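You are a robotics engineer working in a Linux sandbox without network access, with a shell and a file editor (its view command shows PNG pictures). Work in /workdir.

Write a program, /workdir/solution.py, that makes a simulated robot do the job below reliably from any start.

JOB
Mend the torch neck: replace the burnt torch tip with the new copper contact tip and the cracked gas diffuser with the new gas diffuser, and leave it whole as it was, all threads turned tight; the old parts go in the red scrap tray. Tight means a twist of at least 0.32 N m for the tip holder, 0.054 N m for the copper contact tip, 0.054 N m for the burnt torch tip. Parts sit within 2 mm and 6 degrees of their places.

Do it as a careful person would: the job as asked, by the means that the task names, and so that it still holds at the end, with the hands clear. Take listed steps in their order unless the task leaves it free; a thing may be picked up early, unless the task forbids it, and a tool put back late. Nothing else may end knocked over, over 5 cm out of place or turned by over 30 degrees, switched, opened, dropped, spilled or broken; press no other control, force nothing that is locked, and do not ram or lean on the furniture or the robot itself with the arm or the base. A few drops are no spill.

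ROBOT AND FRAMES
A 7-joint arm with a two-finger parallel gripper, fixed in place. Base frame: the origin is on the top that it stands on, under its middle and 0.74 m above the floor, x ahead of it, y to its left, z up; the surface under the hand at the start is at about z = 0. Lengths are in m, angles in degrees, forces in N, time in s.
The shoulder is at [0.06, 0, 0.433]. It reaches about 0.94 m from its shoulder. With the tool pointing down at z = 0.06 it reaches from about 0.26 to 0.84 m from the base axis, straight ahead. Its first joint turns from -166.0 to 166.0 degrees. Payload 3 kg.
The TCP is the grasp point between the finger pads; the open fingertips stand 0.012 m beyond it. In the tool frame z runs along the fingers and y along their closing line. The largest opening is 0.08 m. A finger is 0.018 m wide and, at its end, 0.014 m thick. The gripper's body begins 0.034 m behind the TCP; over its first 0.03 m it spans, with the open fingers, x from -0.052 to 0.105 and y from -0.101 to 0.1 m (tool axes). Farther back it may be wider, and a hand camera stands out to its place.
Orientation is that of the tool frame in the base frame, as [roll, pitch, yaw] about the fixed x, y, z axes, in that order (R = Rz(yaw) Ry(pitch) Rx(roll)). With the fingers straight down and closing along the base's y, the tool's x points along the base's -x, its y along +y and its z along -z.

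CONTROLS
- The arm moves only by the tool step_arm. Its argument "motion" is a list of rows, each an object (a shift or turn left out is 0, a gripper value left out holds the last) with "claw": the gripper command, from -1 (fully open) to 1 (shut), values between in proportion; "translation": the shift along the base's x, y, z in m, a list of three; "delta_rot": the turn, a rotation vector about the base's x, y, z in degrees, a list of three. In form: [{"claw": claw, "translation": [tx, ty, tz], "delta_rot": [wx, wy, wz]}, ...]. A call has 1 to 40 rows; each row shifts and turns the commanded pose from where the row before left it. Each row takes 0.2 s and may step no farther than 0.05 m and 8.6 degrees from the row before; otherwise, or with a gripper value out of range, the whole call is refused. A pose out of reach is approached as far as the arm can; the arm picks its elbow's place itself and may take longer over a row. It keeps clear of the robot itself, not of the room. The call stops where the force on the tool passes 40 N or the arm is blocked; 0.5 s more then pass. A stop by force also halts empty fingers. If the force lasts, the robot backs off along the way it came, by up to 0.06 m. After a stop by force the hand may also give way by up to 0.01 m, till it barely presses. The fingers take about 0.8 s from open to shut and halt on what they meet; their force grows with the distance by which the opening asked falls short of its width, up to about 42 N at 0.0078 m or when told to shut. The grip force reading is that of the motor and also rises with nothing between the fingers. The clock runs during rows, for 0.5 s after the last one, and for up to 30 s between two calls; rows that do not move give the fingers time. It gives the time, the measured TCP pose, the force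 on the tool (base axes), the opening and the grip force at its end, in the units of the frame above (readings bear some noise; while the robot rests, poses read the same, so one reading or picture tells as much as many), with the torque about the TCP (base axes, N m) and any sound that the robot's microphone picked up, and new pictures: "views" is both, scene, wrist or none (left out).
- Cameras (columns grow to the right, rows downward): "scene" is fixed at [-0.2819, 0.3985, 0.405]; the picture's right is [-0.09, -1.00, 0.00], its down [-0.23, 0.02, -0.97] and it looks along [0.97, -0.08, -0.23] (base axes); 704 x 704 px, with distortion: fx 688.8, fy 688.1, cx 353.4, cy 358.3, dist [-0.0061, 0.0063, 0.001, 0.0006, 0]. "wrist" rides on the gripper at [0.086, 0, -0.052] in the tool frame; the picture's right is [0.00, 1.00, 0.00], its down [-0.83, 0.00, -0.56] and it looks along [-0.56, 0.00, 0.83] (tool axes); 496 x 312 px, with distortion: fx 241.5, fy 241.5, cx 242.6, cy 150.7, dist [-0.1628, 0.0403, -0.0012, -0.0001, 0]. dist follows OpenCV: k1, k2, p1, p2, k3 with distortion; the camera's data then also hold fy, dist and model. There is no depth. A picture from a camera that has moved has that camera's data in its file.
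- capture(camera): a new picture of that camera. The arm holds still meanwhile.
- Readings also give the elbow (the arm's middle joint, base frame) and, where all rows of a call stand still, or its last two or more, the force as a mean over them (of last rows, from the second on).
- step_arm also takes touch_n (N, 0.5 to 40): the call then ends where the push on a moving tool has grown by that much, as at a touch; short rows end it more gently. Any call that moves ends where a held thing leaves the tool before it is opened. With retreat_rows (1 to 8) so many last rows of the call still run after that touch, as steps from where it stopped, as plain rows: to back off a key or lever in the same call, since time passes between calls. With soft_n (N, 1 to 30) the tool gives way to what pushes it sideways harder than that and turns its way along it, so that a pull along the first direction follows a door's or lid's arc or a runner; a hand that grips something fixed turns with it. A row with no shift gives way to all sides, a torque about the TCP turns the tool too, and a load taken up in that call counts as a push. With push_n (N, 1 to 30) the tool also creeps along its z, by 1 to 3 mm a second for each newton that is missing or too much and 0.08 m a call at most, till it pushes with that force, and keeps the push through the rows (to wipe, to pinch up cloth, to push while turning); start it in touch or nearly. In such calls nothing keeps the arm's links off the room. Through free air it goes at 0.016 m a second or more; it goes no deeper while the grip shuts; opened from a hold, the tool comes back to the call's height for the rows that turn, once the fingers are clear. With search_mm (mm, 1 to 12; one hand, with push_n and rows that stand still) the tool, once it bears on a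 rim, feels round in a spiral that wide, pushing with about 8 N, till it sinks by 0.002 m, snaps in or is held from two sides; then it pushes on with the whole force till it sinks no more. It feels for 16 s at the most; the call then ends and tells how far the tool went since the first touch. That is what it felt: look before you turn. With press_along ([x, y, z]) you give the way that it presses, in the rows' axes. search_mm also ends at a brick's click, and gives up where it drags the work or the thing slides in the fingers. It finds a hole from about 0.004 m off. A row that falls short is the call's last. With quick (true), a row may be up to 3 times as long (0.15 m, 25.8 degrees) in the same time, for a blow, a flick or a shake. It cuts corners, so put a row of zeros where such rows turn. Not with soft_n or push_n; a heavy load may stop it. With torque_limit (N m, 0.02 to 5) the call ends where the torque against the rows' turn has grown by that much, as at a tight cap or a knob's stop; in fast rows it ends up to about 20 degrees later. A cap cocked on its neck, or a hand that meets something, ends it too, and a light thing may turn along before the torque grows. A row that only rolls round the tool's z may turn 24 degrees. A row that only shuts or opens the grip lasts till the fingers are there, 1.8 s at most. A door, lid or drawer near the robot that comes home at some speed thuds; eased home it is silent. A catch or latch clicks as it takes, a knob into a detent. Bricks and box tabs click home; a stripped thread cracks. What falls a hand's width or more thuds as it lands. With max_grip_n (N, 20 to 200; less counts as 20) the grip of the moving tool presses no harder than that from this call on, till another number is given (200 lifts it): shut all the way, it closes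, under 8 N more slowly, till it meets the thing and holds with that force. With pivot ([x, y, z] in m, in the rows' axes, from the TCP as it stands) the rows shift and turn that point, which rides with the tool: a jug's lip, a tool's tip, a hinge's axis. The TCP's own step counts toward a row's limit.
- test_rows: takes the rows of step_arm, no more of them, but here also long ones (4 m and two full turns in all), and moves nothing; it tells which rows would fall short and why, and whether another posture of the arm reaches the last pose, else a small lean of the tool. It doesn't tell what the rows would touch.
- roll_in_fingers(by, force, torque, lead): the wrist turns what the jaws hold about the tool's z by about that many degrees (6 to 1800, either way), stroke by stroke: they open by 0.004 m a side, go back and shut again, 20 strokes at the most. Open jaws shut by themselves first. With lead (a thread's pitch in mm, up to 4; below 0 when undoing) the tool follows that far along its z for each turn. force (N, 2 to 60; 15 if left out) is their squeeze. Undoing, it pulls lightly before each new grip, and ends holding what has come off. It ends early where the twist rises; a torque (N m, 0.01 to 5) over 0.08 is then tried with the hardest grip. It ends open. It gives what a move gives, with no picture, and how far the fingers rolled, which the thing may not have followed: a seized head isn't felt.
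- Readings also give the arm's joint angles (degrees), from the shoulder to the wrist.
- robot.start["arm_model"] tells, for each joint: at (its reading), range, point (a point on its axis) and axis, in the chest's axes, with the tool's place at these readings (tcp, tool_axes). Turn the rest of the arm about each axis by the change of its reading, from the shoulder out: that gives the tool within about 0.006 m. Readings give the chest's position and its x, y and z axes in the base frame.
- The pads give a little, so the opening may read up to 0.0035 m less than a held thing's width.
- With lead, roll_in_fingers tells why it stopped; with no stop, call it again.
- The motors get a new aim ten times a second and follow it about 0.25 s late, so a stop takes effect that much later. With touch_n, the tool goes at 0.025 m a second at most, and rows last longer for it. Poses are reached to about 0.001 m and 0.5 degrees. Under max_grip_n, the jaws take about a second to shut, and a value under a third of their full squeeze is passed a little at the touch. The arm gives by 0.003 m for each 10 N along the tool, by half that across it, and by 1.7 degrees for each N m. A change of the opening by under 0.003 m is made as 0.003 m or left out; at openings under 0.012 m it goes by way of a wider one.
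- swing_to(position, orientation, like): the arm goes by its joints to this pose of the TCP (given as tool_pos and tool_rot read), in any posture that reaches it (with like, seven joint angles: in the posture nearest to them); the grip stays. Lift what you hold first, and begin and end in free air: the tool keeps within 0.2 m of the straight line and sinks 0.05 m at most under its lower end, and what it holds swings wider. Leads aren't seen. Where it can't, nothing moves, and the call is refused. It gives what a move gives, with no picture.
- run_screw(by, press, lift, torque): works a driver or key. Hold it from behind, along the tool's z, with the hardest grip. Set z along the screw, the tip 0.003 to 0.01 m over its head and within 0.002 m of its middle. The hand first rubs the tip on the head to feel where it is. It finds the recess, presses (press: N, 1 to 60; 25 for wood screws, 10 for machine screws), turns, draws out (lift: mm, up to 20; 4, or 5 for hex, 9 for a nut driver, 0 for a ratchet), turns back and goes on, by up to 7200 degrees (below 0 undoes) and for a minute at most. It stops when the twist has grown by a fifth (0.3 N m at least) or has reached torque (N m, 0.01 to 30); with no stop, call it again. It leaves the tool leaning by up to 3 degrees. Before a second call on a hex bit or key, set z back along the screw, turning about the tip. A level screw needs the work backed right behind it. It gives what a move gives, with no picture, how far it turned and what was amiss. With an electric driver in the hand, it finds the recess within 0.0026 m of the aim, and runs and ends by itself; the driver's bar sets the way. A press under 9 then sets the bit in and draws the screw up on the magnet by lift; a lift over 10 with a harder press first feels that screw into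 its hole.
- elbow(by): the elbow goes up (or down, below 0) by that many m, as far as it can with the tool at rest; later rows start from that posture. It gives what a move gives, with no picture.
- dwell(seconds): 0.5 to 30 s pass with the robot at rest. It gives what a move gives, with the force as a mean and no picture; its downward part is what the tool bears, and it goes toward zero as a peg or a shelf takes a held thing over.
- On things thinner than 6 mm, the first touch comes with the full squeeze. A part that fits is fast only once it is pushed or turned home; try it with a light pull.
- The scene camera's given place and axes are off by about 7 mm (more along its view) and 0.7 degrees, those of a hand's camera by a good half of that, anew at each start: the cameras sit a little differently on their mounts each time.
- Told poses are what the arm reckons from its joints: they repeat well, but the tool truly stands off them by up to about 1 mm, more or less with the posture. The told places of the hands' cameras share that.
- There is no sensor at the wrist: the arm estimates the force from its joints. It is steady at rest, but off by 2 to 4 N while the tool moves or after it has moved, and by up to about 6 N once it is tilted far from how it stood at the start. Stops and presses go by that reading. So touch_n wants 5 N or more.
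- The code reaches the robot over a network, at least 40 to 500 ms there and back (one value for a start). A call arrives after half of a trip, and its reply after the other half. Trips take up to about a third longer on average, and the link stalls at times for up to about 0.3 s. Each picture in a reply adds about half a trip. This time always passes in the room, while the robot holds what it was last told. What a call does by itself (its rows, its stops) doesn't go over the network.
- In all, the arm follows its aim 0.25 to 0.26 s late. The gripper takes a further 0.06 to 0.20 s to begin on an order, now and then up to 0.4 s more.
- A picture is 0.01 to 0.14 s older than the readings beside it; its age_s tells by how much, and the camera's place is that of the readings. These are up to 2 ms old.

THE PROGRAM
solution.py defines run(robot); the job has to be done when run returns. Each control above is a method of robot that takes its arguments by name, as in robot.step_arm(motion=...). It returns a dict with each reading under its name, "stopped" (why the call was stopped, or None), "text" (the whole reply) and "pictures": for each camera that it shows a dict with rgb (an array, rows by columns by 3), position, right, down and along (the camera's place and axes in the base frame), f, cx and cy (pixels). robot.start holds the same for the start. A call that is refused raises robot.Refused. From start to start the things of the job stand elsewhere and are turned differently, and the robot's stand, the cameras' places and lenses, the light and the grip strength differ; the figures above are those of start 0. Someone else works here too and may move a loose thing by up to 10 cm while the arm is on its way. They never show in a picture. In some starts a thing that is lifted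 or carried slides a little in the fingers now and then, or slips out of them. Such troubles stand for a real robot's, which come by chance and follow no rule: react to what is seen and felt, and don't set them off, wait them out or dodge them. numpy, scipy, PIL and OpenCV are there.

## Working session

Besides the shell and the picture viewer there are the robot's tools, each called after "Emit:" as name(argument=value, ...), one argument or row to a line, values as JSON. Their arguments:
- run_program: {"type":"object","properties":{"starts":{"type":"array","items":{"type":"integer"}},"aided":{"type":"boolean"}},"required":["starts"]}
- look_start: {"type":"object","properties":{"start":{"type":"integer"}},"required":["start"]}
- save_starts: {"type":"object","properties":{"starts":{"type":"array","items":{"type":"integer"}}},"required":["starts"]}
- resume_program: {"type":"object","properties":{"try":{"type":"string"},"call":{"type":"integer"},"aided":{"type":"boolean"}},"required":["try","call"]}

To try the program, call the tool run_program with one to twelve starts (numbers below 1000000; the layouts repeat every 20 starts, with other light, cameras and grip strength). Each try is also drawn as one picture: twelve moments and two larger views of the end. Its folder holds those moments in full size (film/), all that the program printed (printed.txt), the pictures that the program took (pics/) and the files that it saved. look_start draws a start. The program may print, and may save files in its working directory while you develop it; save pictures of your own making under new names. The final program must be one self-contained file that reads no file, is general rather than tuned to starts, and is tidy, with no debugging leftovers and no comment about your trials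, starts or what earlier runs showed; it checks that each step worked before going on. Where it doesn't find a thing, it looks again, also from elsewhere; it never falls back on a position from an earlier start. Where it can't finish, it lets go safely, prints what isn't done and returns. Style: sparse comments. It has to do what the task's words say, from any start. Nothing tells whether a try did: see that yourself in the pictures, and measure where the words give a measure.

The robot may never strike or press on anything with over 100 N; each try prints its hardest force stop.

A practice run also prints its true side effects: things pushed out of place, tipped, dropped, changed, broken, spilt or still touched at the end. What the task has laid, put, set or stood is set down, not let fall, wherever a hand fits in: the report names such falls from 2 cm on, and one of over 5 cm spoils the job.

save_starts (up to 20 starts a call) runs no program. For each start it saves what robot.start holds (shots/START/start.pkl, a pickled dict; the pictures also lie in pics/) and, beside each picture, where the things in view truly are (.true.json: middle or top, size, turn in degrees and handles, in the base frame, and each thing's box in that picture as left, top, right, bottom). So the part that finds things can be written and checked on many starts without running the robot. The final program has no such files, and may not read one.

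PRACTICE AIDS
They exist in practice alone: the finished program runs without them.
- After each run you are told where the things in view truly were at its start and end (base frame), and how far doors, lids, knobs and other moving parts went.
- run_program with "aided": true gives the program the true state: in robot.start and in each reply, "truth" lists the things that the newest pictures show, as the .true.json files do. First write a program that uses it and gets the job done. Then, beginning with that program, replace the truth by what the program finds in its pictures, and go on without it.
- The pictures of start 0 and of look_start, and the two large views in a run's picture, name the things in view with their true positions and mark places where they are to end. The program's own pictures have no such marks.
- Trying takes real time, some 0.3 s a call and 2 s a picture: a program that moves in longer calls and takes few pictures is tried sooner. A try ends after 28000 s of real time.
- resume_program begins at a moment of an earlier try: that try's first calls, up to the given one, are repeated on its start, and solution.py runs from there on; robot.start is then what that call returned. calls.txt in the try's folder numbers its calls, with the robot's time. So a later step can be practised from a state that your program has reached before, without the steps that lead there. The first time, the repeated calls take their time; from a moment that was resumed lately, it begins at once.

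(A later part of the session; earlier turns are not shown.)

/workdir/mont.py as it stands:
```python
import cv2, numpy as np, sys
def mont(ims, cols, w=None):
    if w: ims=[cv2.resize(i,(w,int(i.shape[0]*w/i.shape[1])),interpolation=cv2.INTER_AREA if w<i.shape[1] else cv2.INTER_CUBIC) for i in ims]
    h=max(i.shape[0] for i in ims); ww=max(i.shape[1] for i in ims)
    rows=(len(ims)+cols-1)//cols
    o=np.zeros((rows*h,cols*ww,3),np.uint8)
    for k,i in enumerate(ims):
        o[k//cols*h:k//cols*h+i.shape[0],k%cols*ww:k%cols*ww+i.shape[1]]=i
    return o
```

View /workdir/v/sc0.png

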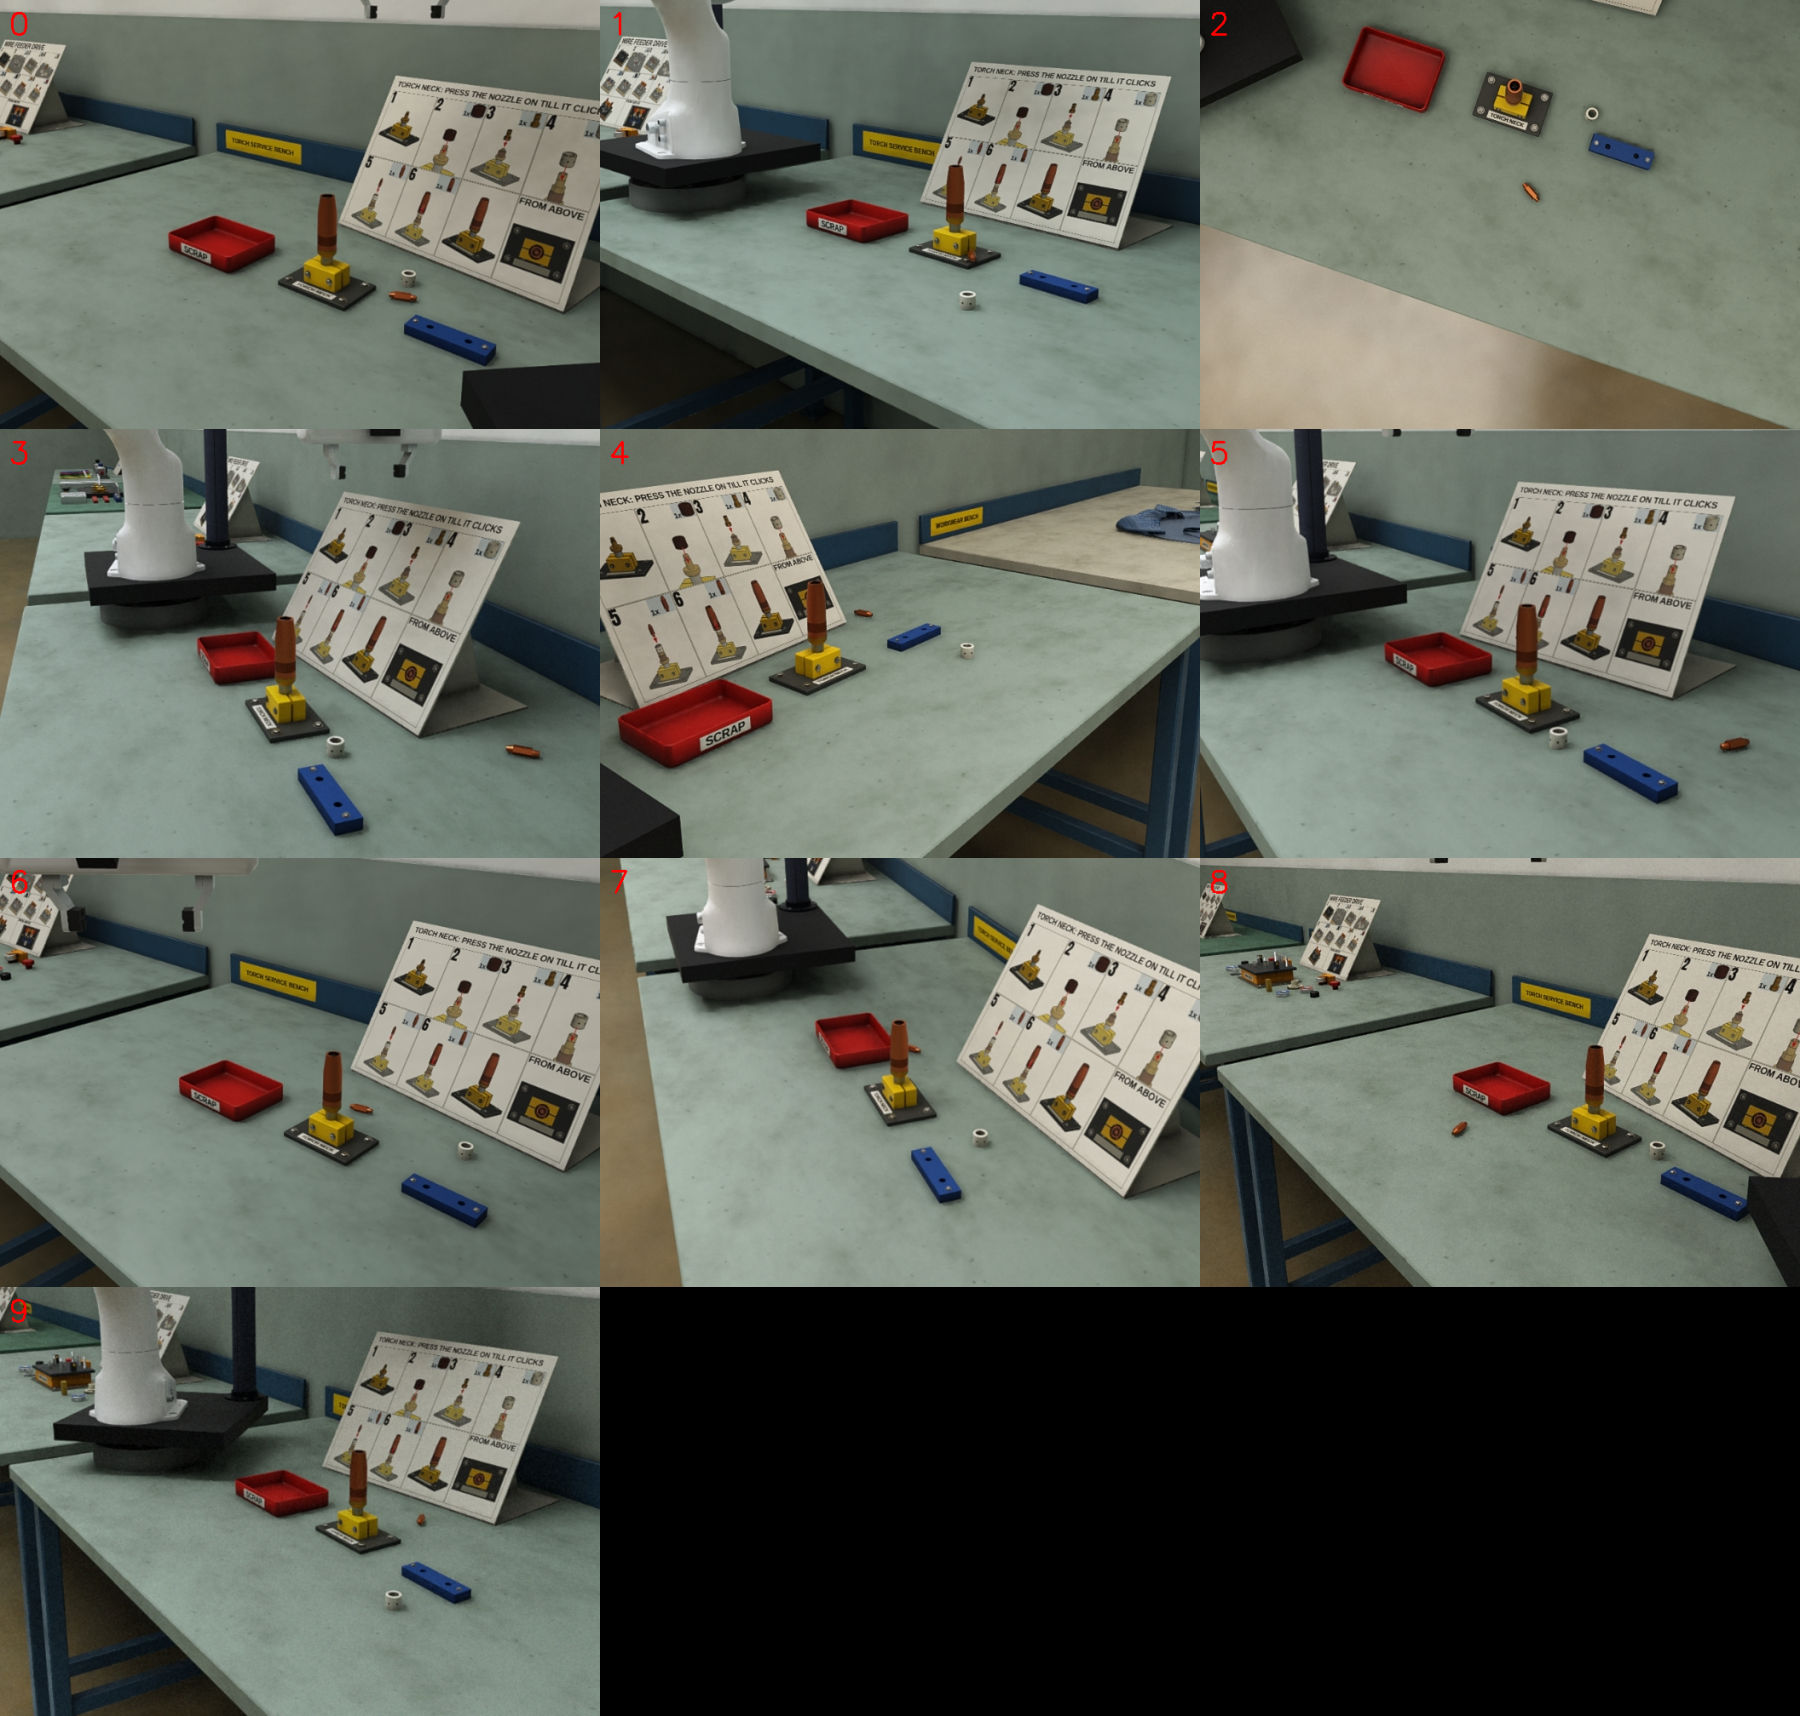

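View /workdir/v/sc1.png

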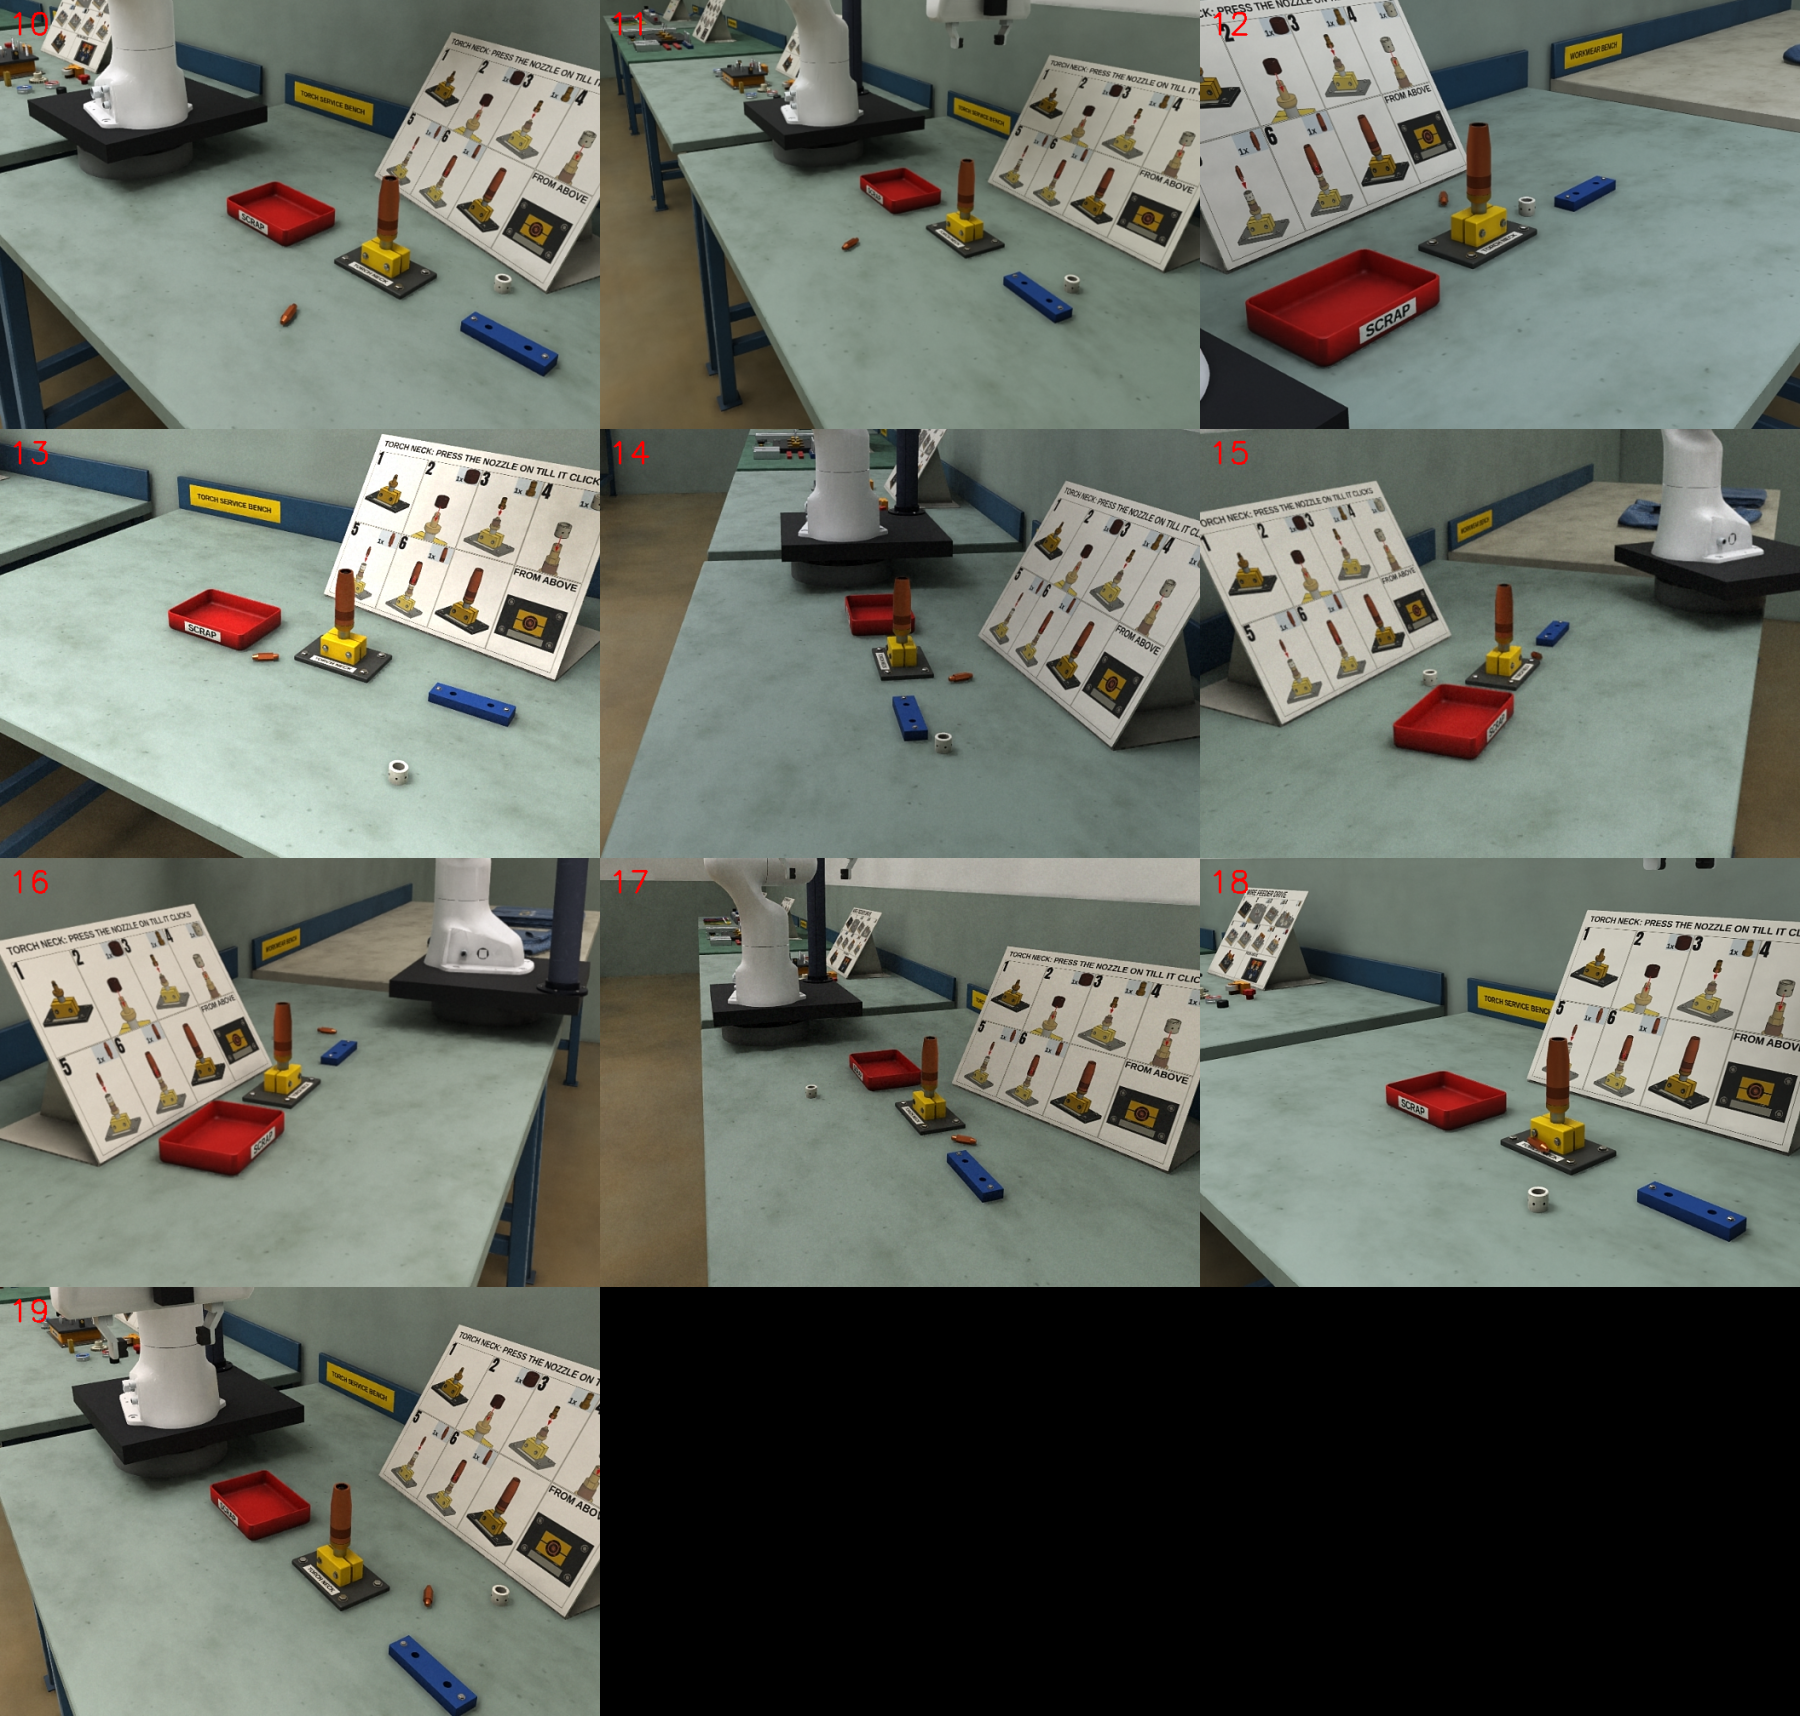

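```bash
cd /workdir; cat > base.py <<'E'
import numpy as np, cv2, pickle, os
from scipy.spatial.transform import Rotation as Rot

def rot_of(r): return Rot.from_euler('xyz', r['tool_rot'], degrees=True)
def down(yaw, tilt=0.0):
    """tool pointing down; camera (tool x) toward heading yaw; tilt>0 swings the fingers toward tool +x"""
    return Rot.from_euler('z', yaw, degrees=True)*Rot.from_euler('x', 180, degrees=True)*Rot.from_euler('y', tilt, degrees=True)
class Arm:
    def __init__(s, robot):
        s.r=robot; s.last=robot.start; s.p=np.array(s.last['tool_pos']); s.R=rot_of(s.last); s.claw=-1.0; s.n=0
    def note(s, r, tag=''):
        s.last=r
        print(tag, 't',r['t'],'p',r['tool_pos'],'rot',r['tool_rot'],'F',r['wrist_force'],'T',r['torque'],'w',r['width'],r['grip_force'],'q',r['joint angles'],'STOP',r['stopped'])
        extra=[l for l in r['text'].split('\n') if l.split(':')[0] not in ('t','tool_pos','tool_rot','wrist_force','torque','width','grip_force','joint angles','elbow','chest position','chest axes')]
        if extra: print('     >>',extra)
        return r
    def sync(s):
        s.p=np.array(s.last['tool_pos']); s.R=rot_of(s.last)
    def go(s, p=None, R=None, step=0.04, ang=8.0, claw=None, hold=0, tag='', **kw):
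        s.sync()
        p=s.p if p is None else np.array(p,float); R=s.R if R is None else R
        if claw is not None: s.claw=claw
        d=p-s.p; w=(R*s.R.inv()).as_rotvec(degrees=True)
        n=int(max(1,np.ceil(np.linalg.norm(d)/step),np.ceil(np.linalg.norm(w)/ang)))
        rows=[{'claw':s.claw,'translation':(d/n).tolist(),'delta_rot':(w/n).tolist()}]*n+[{'claw':s.claw}]*hold
        while rows:
            r=s.note(s.r.step_arm(motion=rows[:40],**kw),tag); rows=rows[40:]
            if r['stopped']: break
        return r
    def grip(s,w,**kw):
        s.claw=float(np.clip(1-w/0.04,-1,1))
        return s.note(s.r.step_arm(motion=[{'claw':s.claw}]+[{}]*2,**kw),'grip')
    def shot(s,name,cam='wrist'):
        r=s.r.capture(camera=cam)
        pickle.dump(r,open(name+'.pkl','wb'))
        return r
def look_pose(target, dist, yaw, tilt=0):
    R=down(yaw,tilt)
    cam=np.array([0.086,0,-0.052]); al=np.array([-0.5618,0,0.8272])
    return np.array(target)-R.apply(cam+al*dist), R
E
cat > e1.py <<'E'
def run(robot):
    print(os.getcwd(), os.listdir('.'))
    print(robot.start.get('truth'))
    a=Arm(robot)
    T=np.array([0.495,0.283,0.0])
    p,R=look_pose([0.47,0.17,0],0.30,180); a.go(p,R); a.shot('a')
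    p,R=look_pose([0.448,0.183,0.006],0.13,150); a.go(p+[0,0,.1],R); a.go(p,R); a.shot('b')
    p,R=look_pose([0.492,0.162,0.01],0.15,150); a.go(p,R); a.shot('c')
    a.go(p+[0,0,.15],R)
    p,R=look_pose([0.35,0.15,0.01],0.17,180); a.go(p+[0,0,.15],R);a.go(p,R); a.shot('d')
    a.go(p+[0,0,.2],R)
    a.go(T+[0,0,0.2],down(180)); a.shot('e')
    a.go(T+[0,0,0.16],down(180)); a.shot('f')
    a.go(T+[0,0,0.12],down(180)); a.shot('g')
    a.grip(0.0)
    a.go(T+[0,0,0.135],step=0.002)
    a.go(T+[0,0,0.22],step=0.01); a.shot('h')
    a.go(T+[-0.1,0.1,0.22]); 
    a.go(T+[-0.1,0.1,0.07]); 
    a.go(T+[-0.1,0.1,0.05],touch_n=6); a.shot('i') 
    a.grip(0.08); a.go(T+[-0.1,0.1,0.2]);
    a.go(T+[0,0,0.16],down(180)); a.shot('j')
    a.go(T+[0,0,0.125],down(180)); r=a.shot('k'); print(r.get('truth'))
    a.go(T+[0,0,0.2],down(180))
    p,R=look_pose(T+[0,0,0.1],0.09,135,-25); a.go(p+[0,0,.05],R);a.go(p,R); r=a.shot('l'); print(r.get('truth'))
    r=a.shot('m','scene'); print(r.get('truth'))
E
cat base.py e1.py > solution.py
```

```text
(no output)
```

Emit:
run_program(
  starts=[0],
  aided=true,
)

```text
start 0: the program ran to its end; ended at 40 s after 37 calls; force stops 0; side effects: none; picture: runs/002_start0/film.png
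truly, at the start (base frame, m): new gas diffuser middle [0.492, 0.162, 0.01], turned -93.0 degrees; copper contact tip middle [0.448, 0.183, 0.006], turned -113.0 degrees; copper torch nozzle middle [0.495, 0.283, 0.101], turned -135.0 degrees; burnt torch tip middle [0.495, 0.283, 0.119], turned -135.0 degrees; scrap top [0.636, 0.438, 0.004], turned -135.0 degrees; torch leaflet middle [0.616, 0.027, 0.133], turned -144.0 degrees
truly, at the end (base frame, m): neck insulator middle [0.495, 0.283, 0.07], turned -135.0 degrees; new gas diffuser middle [0.492, 0.162, 0.01], turned -93.0 degrees; tip holder middle [0.495, 0.283, 0.093], turned -135.0 degrees; copper contact tip middle [0.448, 0.183, 0.006], turned -113.0 degrees; copper torch nozzle middle [0.396, 0.383, 0.039], turned -135.0 degrees; burnt torch tip middle [0.495, 0.283, 0.119], turned -135.0 degrees; cracked gas diffuser middle [0.495, 0.283, 0.097], turned -135.0 degrees; scrap top [0.636, 0.438, 0.004], turned -135.0 degrees; red scrap tray middle [0.636, 0.438, 0.015], turned -135.0 degrees; torch leaflet middle [0.616, 0.027, 0.133], turned -144.0 degrees
 [0.495, 0.283, 0.093], 'size': [0.017, 0.02, 0.03], 'yaw': -135.0, 'tilt': 0, 'foot_top_z': [0.078, 0.108]}, {'name': 'copper contact tip', 'centre': [0.448, 0.183, 0.006], 'size': [0.012, 0.012, 0.038], 'yaw': -113.0, 'tilt': 90, 'foot_top_z': [0.0, 0.012]}, {'name': 'copper torch nozzle', 'centre': [0.396, 0.383, 0.039], 'size': [0.027, 0.027, 0.078], 'yaw': -135.0, 'tilt': 0, 'foot_top_z': [0.0, 0.078]}, {'name': 'burnt torch tip', 'centre': [0.495, 0.283, 0.119], 'size': [0.012, 0.012, 0.038], 'yaw': -135.0, 'tilt': 0, 'foot_top_z': [0.1, 0.138]}, {'name': 'cracked gas diffuser', 'centre': [0.495, 0.283, 0.097], 'size': [0.021, 0.021,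 0.019], 'yaw': -135.0, 'tilt': 0, 'foot_top_z': [0.087, 0.106]}, {'name': 'scrap', 'top': [0.636, 0.438, 0.004], 'size': [0.144, 0.104], 'yaw': -135.0}, {'name': 'red scrap tray', 'centre': [0.636, 0.438, 0.015], 'size': [0.15, 0.11, 0.03], 'yaw': -135.0, 'tilt': 0, 'foot_top_z': [0.0, 0.03]}, {'name': 'torch leaflet', 'centre': [0.616, 0.027, 0.133], 'size': [0.42, 0.193, 0.265], 'yaw': -144.0, 'tilt': 0, 'foot_top_z': [0.0, 0.265]}]
[{'name': 'neck insulator', 'centre': [0.495, 0.283, 0.07], 'size': [0.022, 0.022, 0.016], 'yaw': -135.0, 'tilt': 0, 'foot_top_z': [0.062, 0.078]}, {'name': 'new gas diffuser', 'centre': [0.492, 0.162, 0.01], 'size': [0.021, 0.021, 0.019], 'yaw': -93.0, 'tilt': 0, 'foot_top_z': [0.0, 0.019]}, {'name': 'tip holder', 'centre': [0.495, 0.283, 0.093], 'size': [0.017, 0.02, 0.03], 'yaw': -135.0, 'tilt': 0, 'foot_top_z': [0.078, 0.108]}, {'name': 'copper contact tip', 'centre': [0.448, 0.183, 0.006], 'size': [0.012, 0.012, 0.038], 'yaw': -113.0, 'tilt': 90, 'foot_top_z': [0.0, 0.012]}, {'name': 'copper torch nozzle', 'centre': [0.396, 0.383, 0.039], 'size': [0.027, 0.027, 0.078], 'yaw': -135.0, 'tilt': 0, 'foot_top_z': [0.0, 0.078]}, {'name': 'burnt torch tip', 'centre': [0.495, 0.283, 0.119], 'size': [0.012, 0.012, 0.038], 'yaw': -135.0, 'tilt': 0, 'foot_top_z': [0.1, 0.138]}, {'name': 'cracked gas diffuser', 'centre': [0.495, 0.283, 0.097], 'size': [0.021, 0.021, 0.019], 'yaw': -135.0, 'tilt': 0, 'foot_top_z': [0.087, 0.106]}, {'name': 'scrap', 'top': [0.636, 0.438, 0.004], 'size': [0.144, 0.104], 'yaw': -135.0}, {'name': 'red scrap tray', 'centre': [0.636, 0.438, 0.015], 'size': [0.15, 0.11, 0.03], 'yaw': -135.0, 'tilt': 0, 'foot_top_z': [0.0, 0.03]}, {'name': 'torch leaflet', 'centre': [0.616, 0.027, 0.133], 'size': [0.42, 0.193, 0.265], 'yaw':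 -144.0, 'tilt': 0, 'foot_top_z': [0.0, 0.265]}]
```

```bash
cd /workdir; ls runs/002_start0 runs/002_start0/*/ | head -80; cut -c1-260 runs/002_start0/printed.txt | head -50; head -5 runs/002_start0/calls.txt
```

```text
runs/002_start0:
a.pkl
b.pkl
c.pkl
calls.txt
d.pkl
e.pkl
f.pkl
film
film.png
g.pkl
h.pkl
i.pkl
j.pkl
k.pkl
l.pkl
m.pkl
pics
printed.txt
solution.py

runs/002_start0/film/:
00_0s.png
01_5s.png
02_11s.png
03_11s.png
04_16s.png
05_22s.png
06_28s.png
07_33s.png
08_39s.png
09_39s.png
10_40s.png
11_40s.png

runs/002_start0/pics/:
000_scene.json
000_scene.png
000_wrist.json
000_wrist.png
002_wrist.json
002_wrist.png
006_wrist.json
006_wrist.png
008_wrist.json
008_wrist.png
013_wrist.json
013_wrist.png
016_wrist.json
016_wrist.png
018_wrist.json
018_wrist.png
021_wrist.json
021_wrist.png
026_wrist.json
026_wrist.png
031_wrist.json
031_wrist.png
036_wrist.json
036_wrist.png
038_wrist.json
038_wrist.png
043_wrist.json
043_wrist.png
044_scene.json
044_scene.png
/workdir/runs/002_start0 ['.link', 'solution.py', 'printed.txt', 'pics']
[{'name': 'new gas diffuser', 'centre': [0.492, 0.162, 0.01], 'size': [0.021, 0.021, 0.019], 'yaw': -93.0, 'tilt': 0, 'foot_top_z': [0.0, 0.019]}, {'name': 'copper contact tip', 'centre': [0.448, 0.183, 0.006], 'size': [0.012, 0.012, 0.038], 'yaw': -113.0, 'ti
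 t 2.2 p [0.3874, 0.1692, 0.1957] rot [180.0, 0.0, -180.0] F [0.4, -1.5, 0.0] T [0.2, -0.15, 0.21] w 0.0801 0.1 q [19.1, 1.6, 8.1, 161.7, -0.8, 16.8, 27.9] STOP None
     >> ["joints allow a turn about the tool's z of: [90.0, -230.0]"]
 t 3.9 p [0.4599, 0.1773, 0.162] rot [-179.7, 0.1, 149.8] F [-0.6, -1.4, 0.3] T [-0.05, -0.2, 0.05] w 0.0801 0.0 q [22.1, 15.6, 1.5, 148.3, -2.3, 16.4, 56.0] STOP None
     >> ["joints allow a turn about the tool's z of: [110.0, -310.0]"]
 t 5.1 p [0.4585, 0.1759, 0.0612] rot [179.7, -0.2, 149.8] F [-0.2, -2.8, 0.2] T [0.27, -0.34, 0.21] w 0.0801 0.1 q [22.5, 34.3, 0.7, 142.9, -2.2, 2.7, 55.5] STOP None
     >> ["joints allow a turn about the tool's z of: [120.0, -310.0]"]
 t 6.4 p [0.4942, 0.1608, 0.0824] rot [-179.8, 0.1, 150.5] F [-0.8, -1.1, -0.3] T [0.04, -0.12, 0.05] w 0.0801 0.0 q [19.3, 32.0, 0.5, 139.6, -3.2, 8.5, 52.4] STOP None
     >> ["joints allow a turn about the tool's z of: [120.0, -310.0]"]
 t 8.0 p [0.4926, 0.1621, 0.2313] rot [179.9, 0.2, 150.1] F [0.8, -0.7, 0.2] T [0.11, 0.14, 0.08] w 0.0801 0.2 q [18.3, 6.7, 2.2, 145.0, -0.7, 28.1, 51.0] STOP None
     >> ["joints allow a turn about the tool's z of: [70.0, -260.0]"]
 t 9.5 p [0.3407, 0.1496, 0.2482] rot [-179.9, -0.3, 179.9] F [0.2, -1.8, 0.5] T [0.16, -0.22, 0.17] w 0.0801 0.0 q [23.9, -17.9, 5.2, 170.6, 3.5, 27.6, 25.7] STOP None
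     >> ["joints allow a turn about the tool's z of: [120.0, -280.0]"]
 t 11.2 p [0.3404, 0.1494, 0.0992] rot [179.9, 0.0, 179.7] F [-0.8, -0.4, 0.6] T [0.05, -0.22, 0.2] w 0.0801 0.2 q [28.0, 21.4, -1.1, 165.2, -4.4, -6.6, 31.7] STOP None
     >> ["joints allow a turn about the tool's z of: [150.0, -300.0]"]
 t 13.1 p [0.3408, 0.1507, 0.2989] rot [-179.9, 0.1, -179.8] F [-0.4, -1.3, -0.8] T [0.17, -0.07, 0.11] w 0.0801 0.0 q [21.8, -28.4, 7.8, 168.8, 5.6, 39.5, 24.1] STOP None
     >> ["joints allow a turn about the tool's z of: [110.0, -280.0]"]
 t 14.9 p [0.4946, 0.2833, 0.1995] rot [-180.0, 0.0, -179.9] F [0.8, -1.8, 0.2] T [0.19, -0.04, 0.02] w 0.0801 0.3 q [22.1, 18.7, 10.3, 133.6, -7.1, 28.2, 38.0] STOP None
     >> ["joints allow a turn about the tool's z of: [130.0, -280.0]"]
 t 16.0 p [0.4953, 0.2829, 0.16] rot [179.9, 0.2, -179.8] F [-0.5, -0.8, 0.5] T [0.17, -0.21, 0.12] w 0.0801 0.1 q [23.2, 24.4, 8.7, 132.7, -9.1, 23.2, 39.4] STOP None
     >> ["joints allow a turn about the tool's z of: [130.0, -280.0]"]
 t 17.4 p [0.4947, 0.2822, 0.1206] rot [179.8, -0.3, 179.6] F [-0.8, -2.3, 1.4] T [0.34, -0.22, 0.28] w 0.0801 0.1 q [24.3, 30.4, 7.2, 131.1, -10.2, 19.2, 40.5] STOP None
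     >> ["joints allow a turn about the tool's z of: [130.0, -290.0]"]
grip t 19.8 p [0.4948, 0.2823, 0.1203] rot [179.8, -0.3, 179.6] F [-0.3, -1.6, 1.8] T [0.33, -0.23, 0.31] w 0.0261 42.3 q [24.3, 30.4, 7.2, 131.1, -10.2, 19.1, 40.6] STOP None
     >> ['mean force: [-0.61, -1.94, 1.67]', "joints allow a turn about the tool's z of: [130.0, -290.0]"]
 t 22.1 p [0.4946, 0.2827, 0.1337] rot [179.9, -0.4, 179.6] F [-1.3, -2.3, -4.1] T [0.21, 0.07, 0.24] w 0.0261 41.9 q [23.9, 28.4, 7.8, 131.6, -9.7, 20.8, 40.2] STOP None
     >> ["joints allow a turn about the tool's z of: [130.0, -290.0]"]
 t 24.6 p [0.4953, 0.2827, 0.2211] rot [179.8, -0.3, 179.6] F [0.8, -0.7, -2.5] T [-0.05, -0.01, 0.04] w 0.0261 42.0 q [21.4, 15.8, 11.1, 133.6, -5.2, 31.2, 37.0] STOP None
     >> ["joints allow a turn about the tool's z of: [90.0, -280.0]", 'heard: pop']
 t 26.3 p [0.3945, 0.3834, 0.2198] rot [179.9, -0.2, 179.6] F [0.0, -1.7, -0.7] T [0.32, -0.16, 0.15] w 0.0261 42.0 q [32.8, 14.9, 15.4, 135.7, -7.3, 30.2, 54.3] STOP None
     >> ["joints allow a turn about the tool's z of: [70.0, -300.0]"]
 t 27.8 p [0.3944, 0.383, 0.07] rot [179.8, -0.3, 179.7] F [-1.1, -1.3, -0.3] T [0.29, -0.2, 0.13] w 0.0261 41.6 q [39.6, 37.8, 6.5, 129.7, -16.2, 13.2, 60.9] STOP None
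     >> ["joints allow a turn about the tool's z of: [110.0, -300.0]"]
 t 29.3 p [0.3958, 0.383, 0.0582] rot [179.9, -0.3, 179.6] F [-0.8, 0.0, 1.6] T [0.01, -0.02, 0.17] w 0.0261 41.5 q [40.2, 39.7, 5.8, 128.7, -16.3, 12.3, 61.0] STOP stopped in row 1: the force on the tool changed by as much as was asked; the commanded pose now
     >> ["joints allow a turn about the tool's z of: [110.0, -300.0]", "stopped in row 1: the force on the tool changed by as much as was asked; the commanded pose now lies on the row's line, as far along as the tool got"]
grip t 31.4 p [0.3948, 0.3829, 0.0582] rot [179.9, -0.3, 179.6] F [-0.3, 0.4, 0.7] T [0.09, 0.02, 0.12] w 0.0801 0.0 q [40.3, 39.7, 5.8, 128.8, -16.3, 12.2, 61.1] STOP None
     >> ['mean force: [-0.24, 0.28, 0.69]', "joints allow a turn about the tool's z of: [110.0, -300.0]"]
 t 32.9 p [0.3953, 0.3827, 0.1996] rot [179.8, -0.2, 179.6] F [-0.2, -0.1, 0.5] T [0.21, 0.02, 0.12] w 0.0801 0.0 q [33.7, 17.8, 14.1, 135.5, -8.6, 27.5, 55.2] STOP None
     >> ["joints allow a turn about the tool's z of: [70.0, -300.0]"]
 t 34.3 p [0.4947, 0.2833, 0.1604] rot [179.8, 0.0, -179.6] F [-0.4, -0.8, 0.6] T [0.1, -0.03, 0.12] w 0.0801 0.1 q [22.4, 24.5, 9.5, 132.7, -9.4, 23.3, 39.4] STOP None
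     >> ["joints allow a turn about the tool's z of: [130.0, -280.0]"]
 t 35.4 p [0.4958, 0.2838, 0.1259] rot [-179.6, 0.1, 179.7] F [-0.5, -0.3, -0.8] T [0.02, -0.12, 0.29] w 0.0801 0.0 q [24.4, 29.7, 7.2, 130.9, -11.5, 20.0, 41.8] STOP None
     >> ["joints allow a turn about the tool's z of: [130.0, -290.0]"]
[{'name': 'neck insulator', 'centre': [0.495, 0.283, 0.07], 'size': [0.022, 0.022, 0.016], 'yaw': -135.0, 'tilt': 0, 'foot_top_z': [0.062, 0.078]}, {'name': 'new gas diffuser', 'centre': [0.492, 0.162, 0.01], 'size': [0.021, 0.021, 0.019], 'yaw': -93.0, 'tilt'
 t 36.6 p [0.4937, 0.2822, 0.1988] rot [179.9, 0.1, 179.8] F [0.1, -1.2, -0.2] T [0.19, 0.06, 0.21] w 0.0801 0.0 q [21.5, 18.6, 10.8, 133.9, -7.3, 27.9, 38.4] STOP None
     >> ["joints allow a turn about the tool's z of: [130.0, -280.0]"]
 t 38.7 p [0.5123, 0.2669, 0.1857] rot [-179.8, 24.8, 135.1] F [-0.7, -0.3, -0.8] T [-0.03, -0.21, 0.15] w 0.0801 0.1 q [52.6, 22.5, -18.7, 132.1, -39.6, 28.1, 116.0] STOP None
     >> ["joints allow a turn about the tool's z of: [70.0, -340.0]"]
 t 39.8 p [0.5114, 0.2673, 0.1356] rot [-179.7, 24.8, 135.2] F [0.3, -1.2, 0.0] T [0.1, -0.1, 0.18] w 0.0801 0.0 q [59.4, 31.6, -25.2, 130.7, -34.8, 20.8, 115.5] STOP None
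1 2.2 s step_arm
2 2.3 s capture
3 3.9 s step_arm
4 5.1 s step_arm
5 5.2 s capture
```

```bash
cd /workdir; cat >> mont.py <<'E'
import pickle
def pk(path,cam='wrist'):
    r=pickle.load(open(path,'rb')); return r, r['pictures'][cam]
def bgr(path,cam='wrist'): return np.ascontiguousarray(pk(path,cam)[1]['rgb'][...,::-1])
def lab(i,t): i=i.copy(); cv2.putText(i,str(t),(4,16),0,.5,(0,255,255),1); return i
E
python3 -c "
from mont import *
d='runs/002_start0/'
cv2.imwrite('v/a.png',mont([lab(bgr(d+n+'.pkl'),n) for n in 'abcdefghijkl'],3,600))
"
```

```text
(no output)
```

View /workdir/v/a.png

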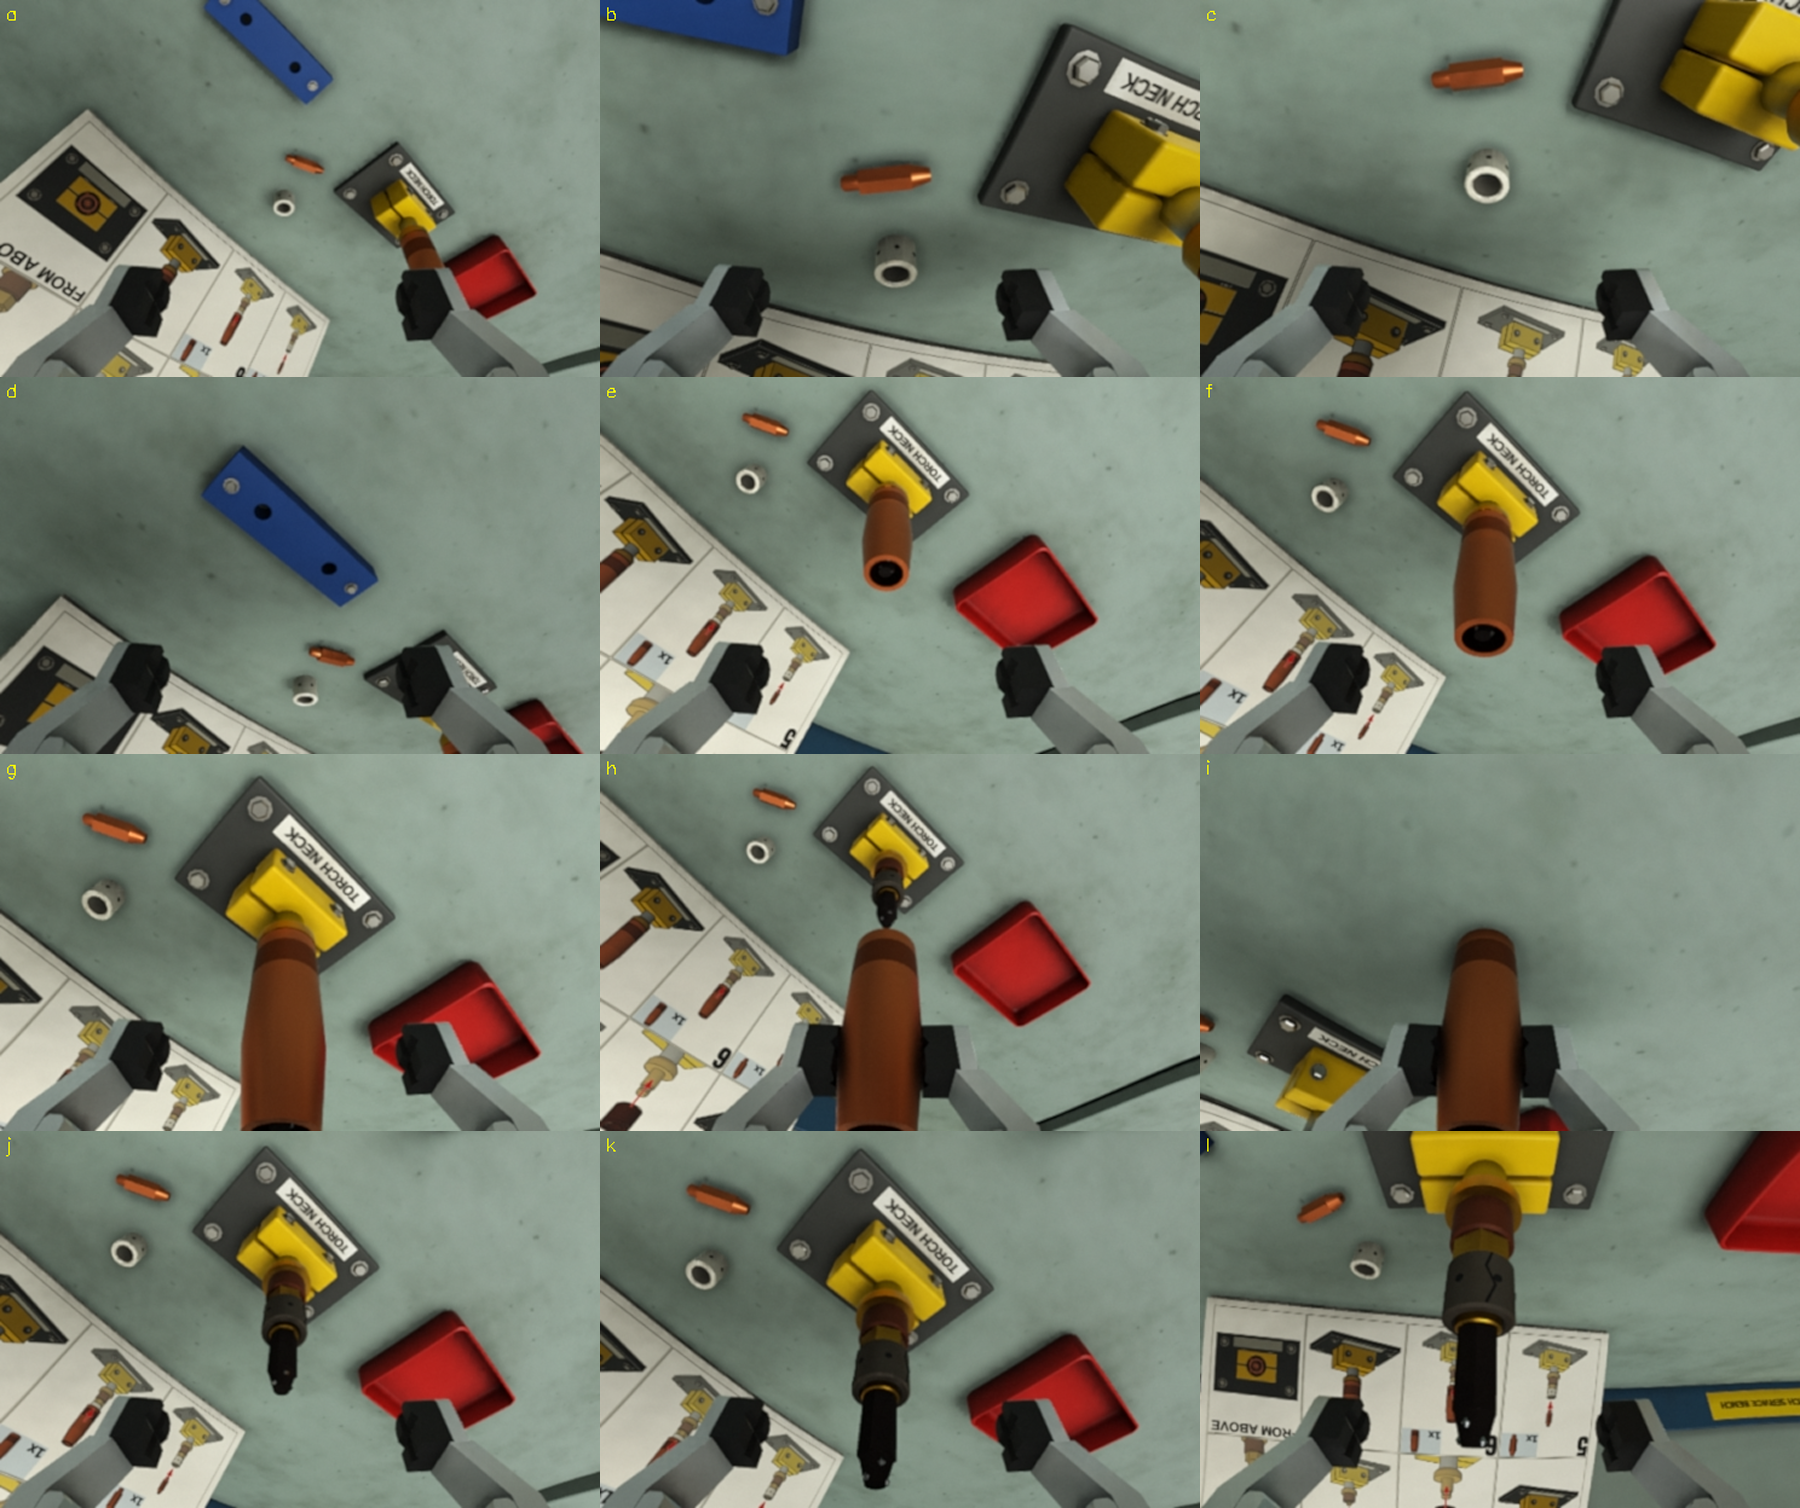

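```bash
cd /workdir; python3 -c "
from mont import *
d='runs/002_start0/'
z=lambda i,f: cv2.resize(i,None,fx=f,fy=f,interpolation=cv2.INTER_CUBIC)
b=z(bgr(d+'b.pkl')[120:180,185:290],6); c=z(bgr(d+'c.pkl')[35:95,180:285],6)
l=bgr(d+'l.pkl')[0:280,170:290]; l=z((255*(l/255.)**.6).astype(np.uint8),3)
s=z(cv2.imread('shots/12/pics/000_scene.png')[150:520,0:330],2.3)
o=np.zeros((860,1800,3),np.uint8); o[:360,:630]=b;o[360:720,:630]=c;o[:840,630:990]=l;o[:s.shape[0],1000:1000+s.shape[1]]=s
cv2.imwrite('v/a.png',o)
"
```

```text
(no output)
```

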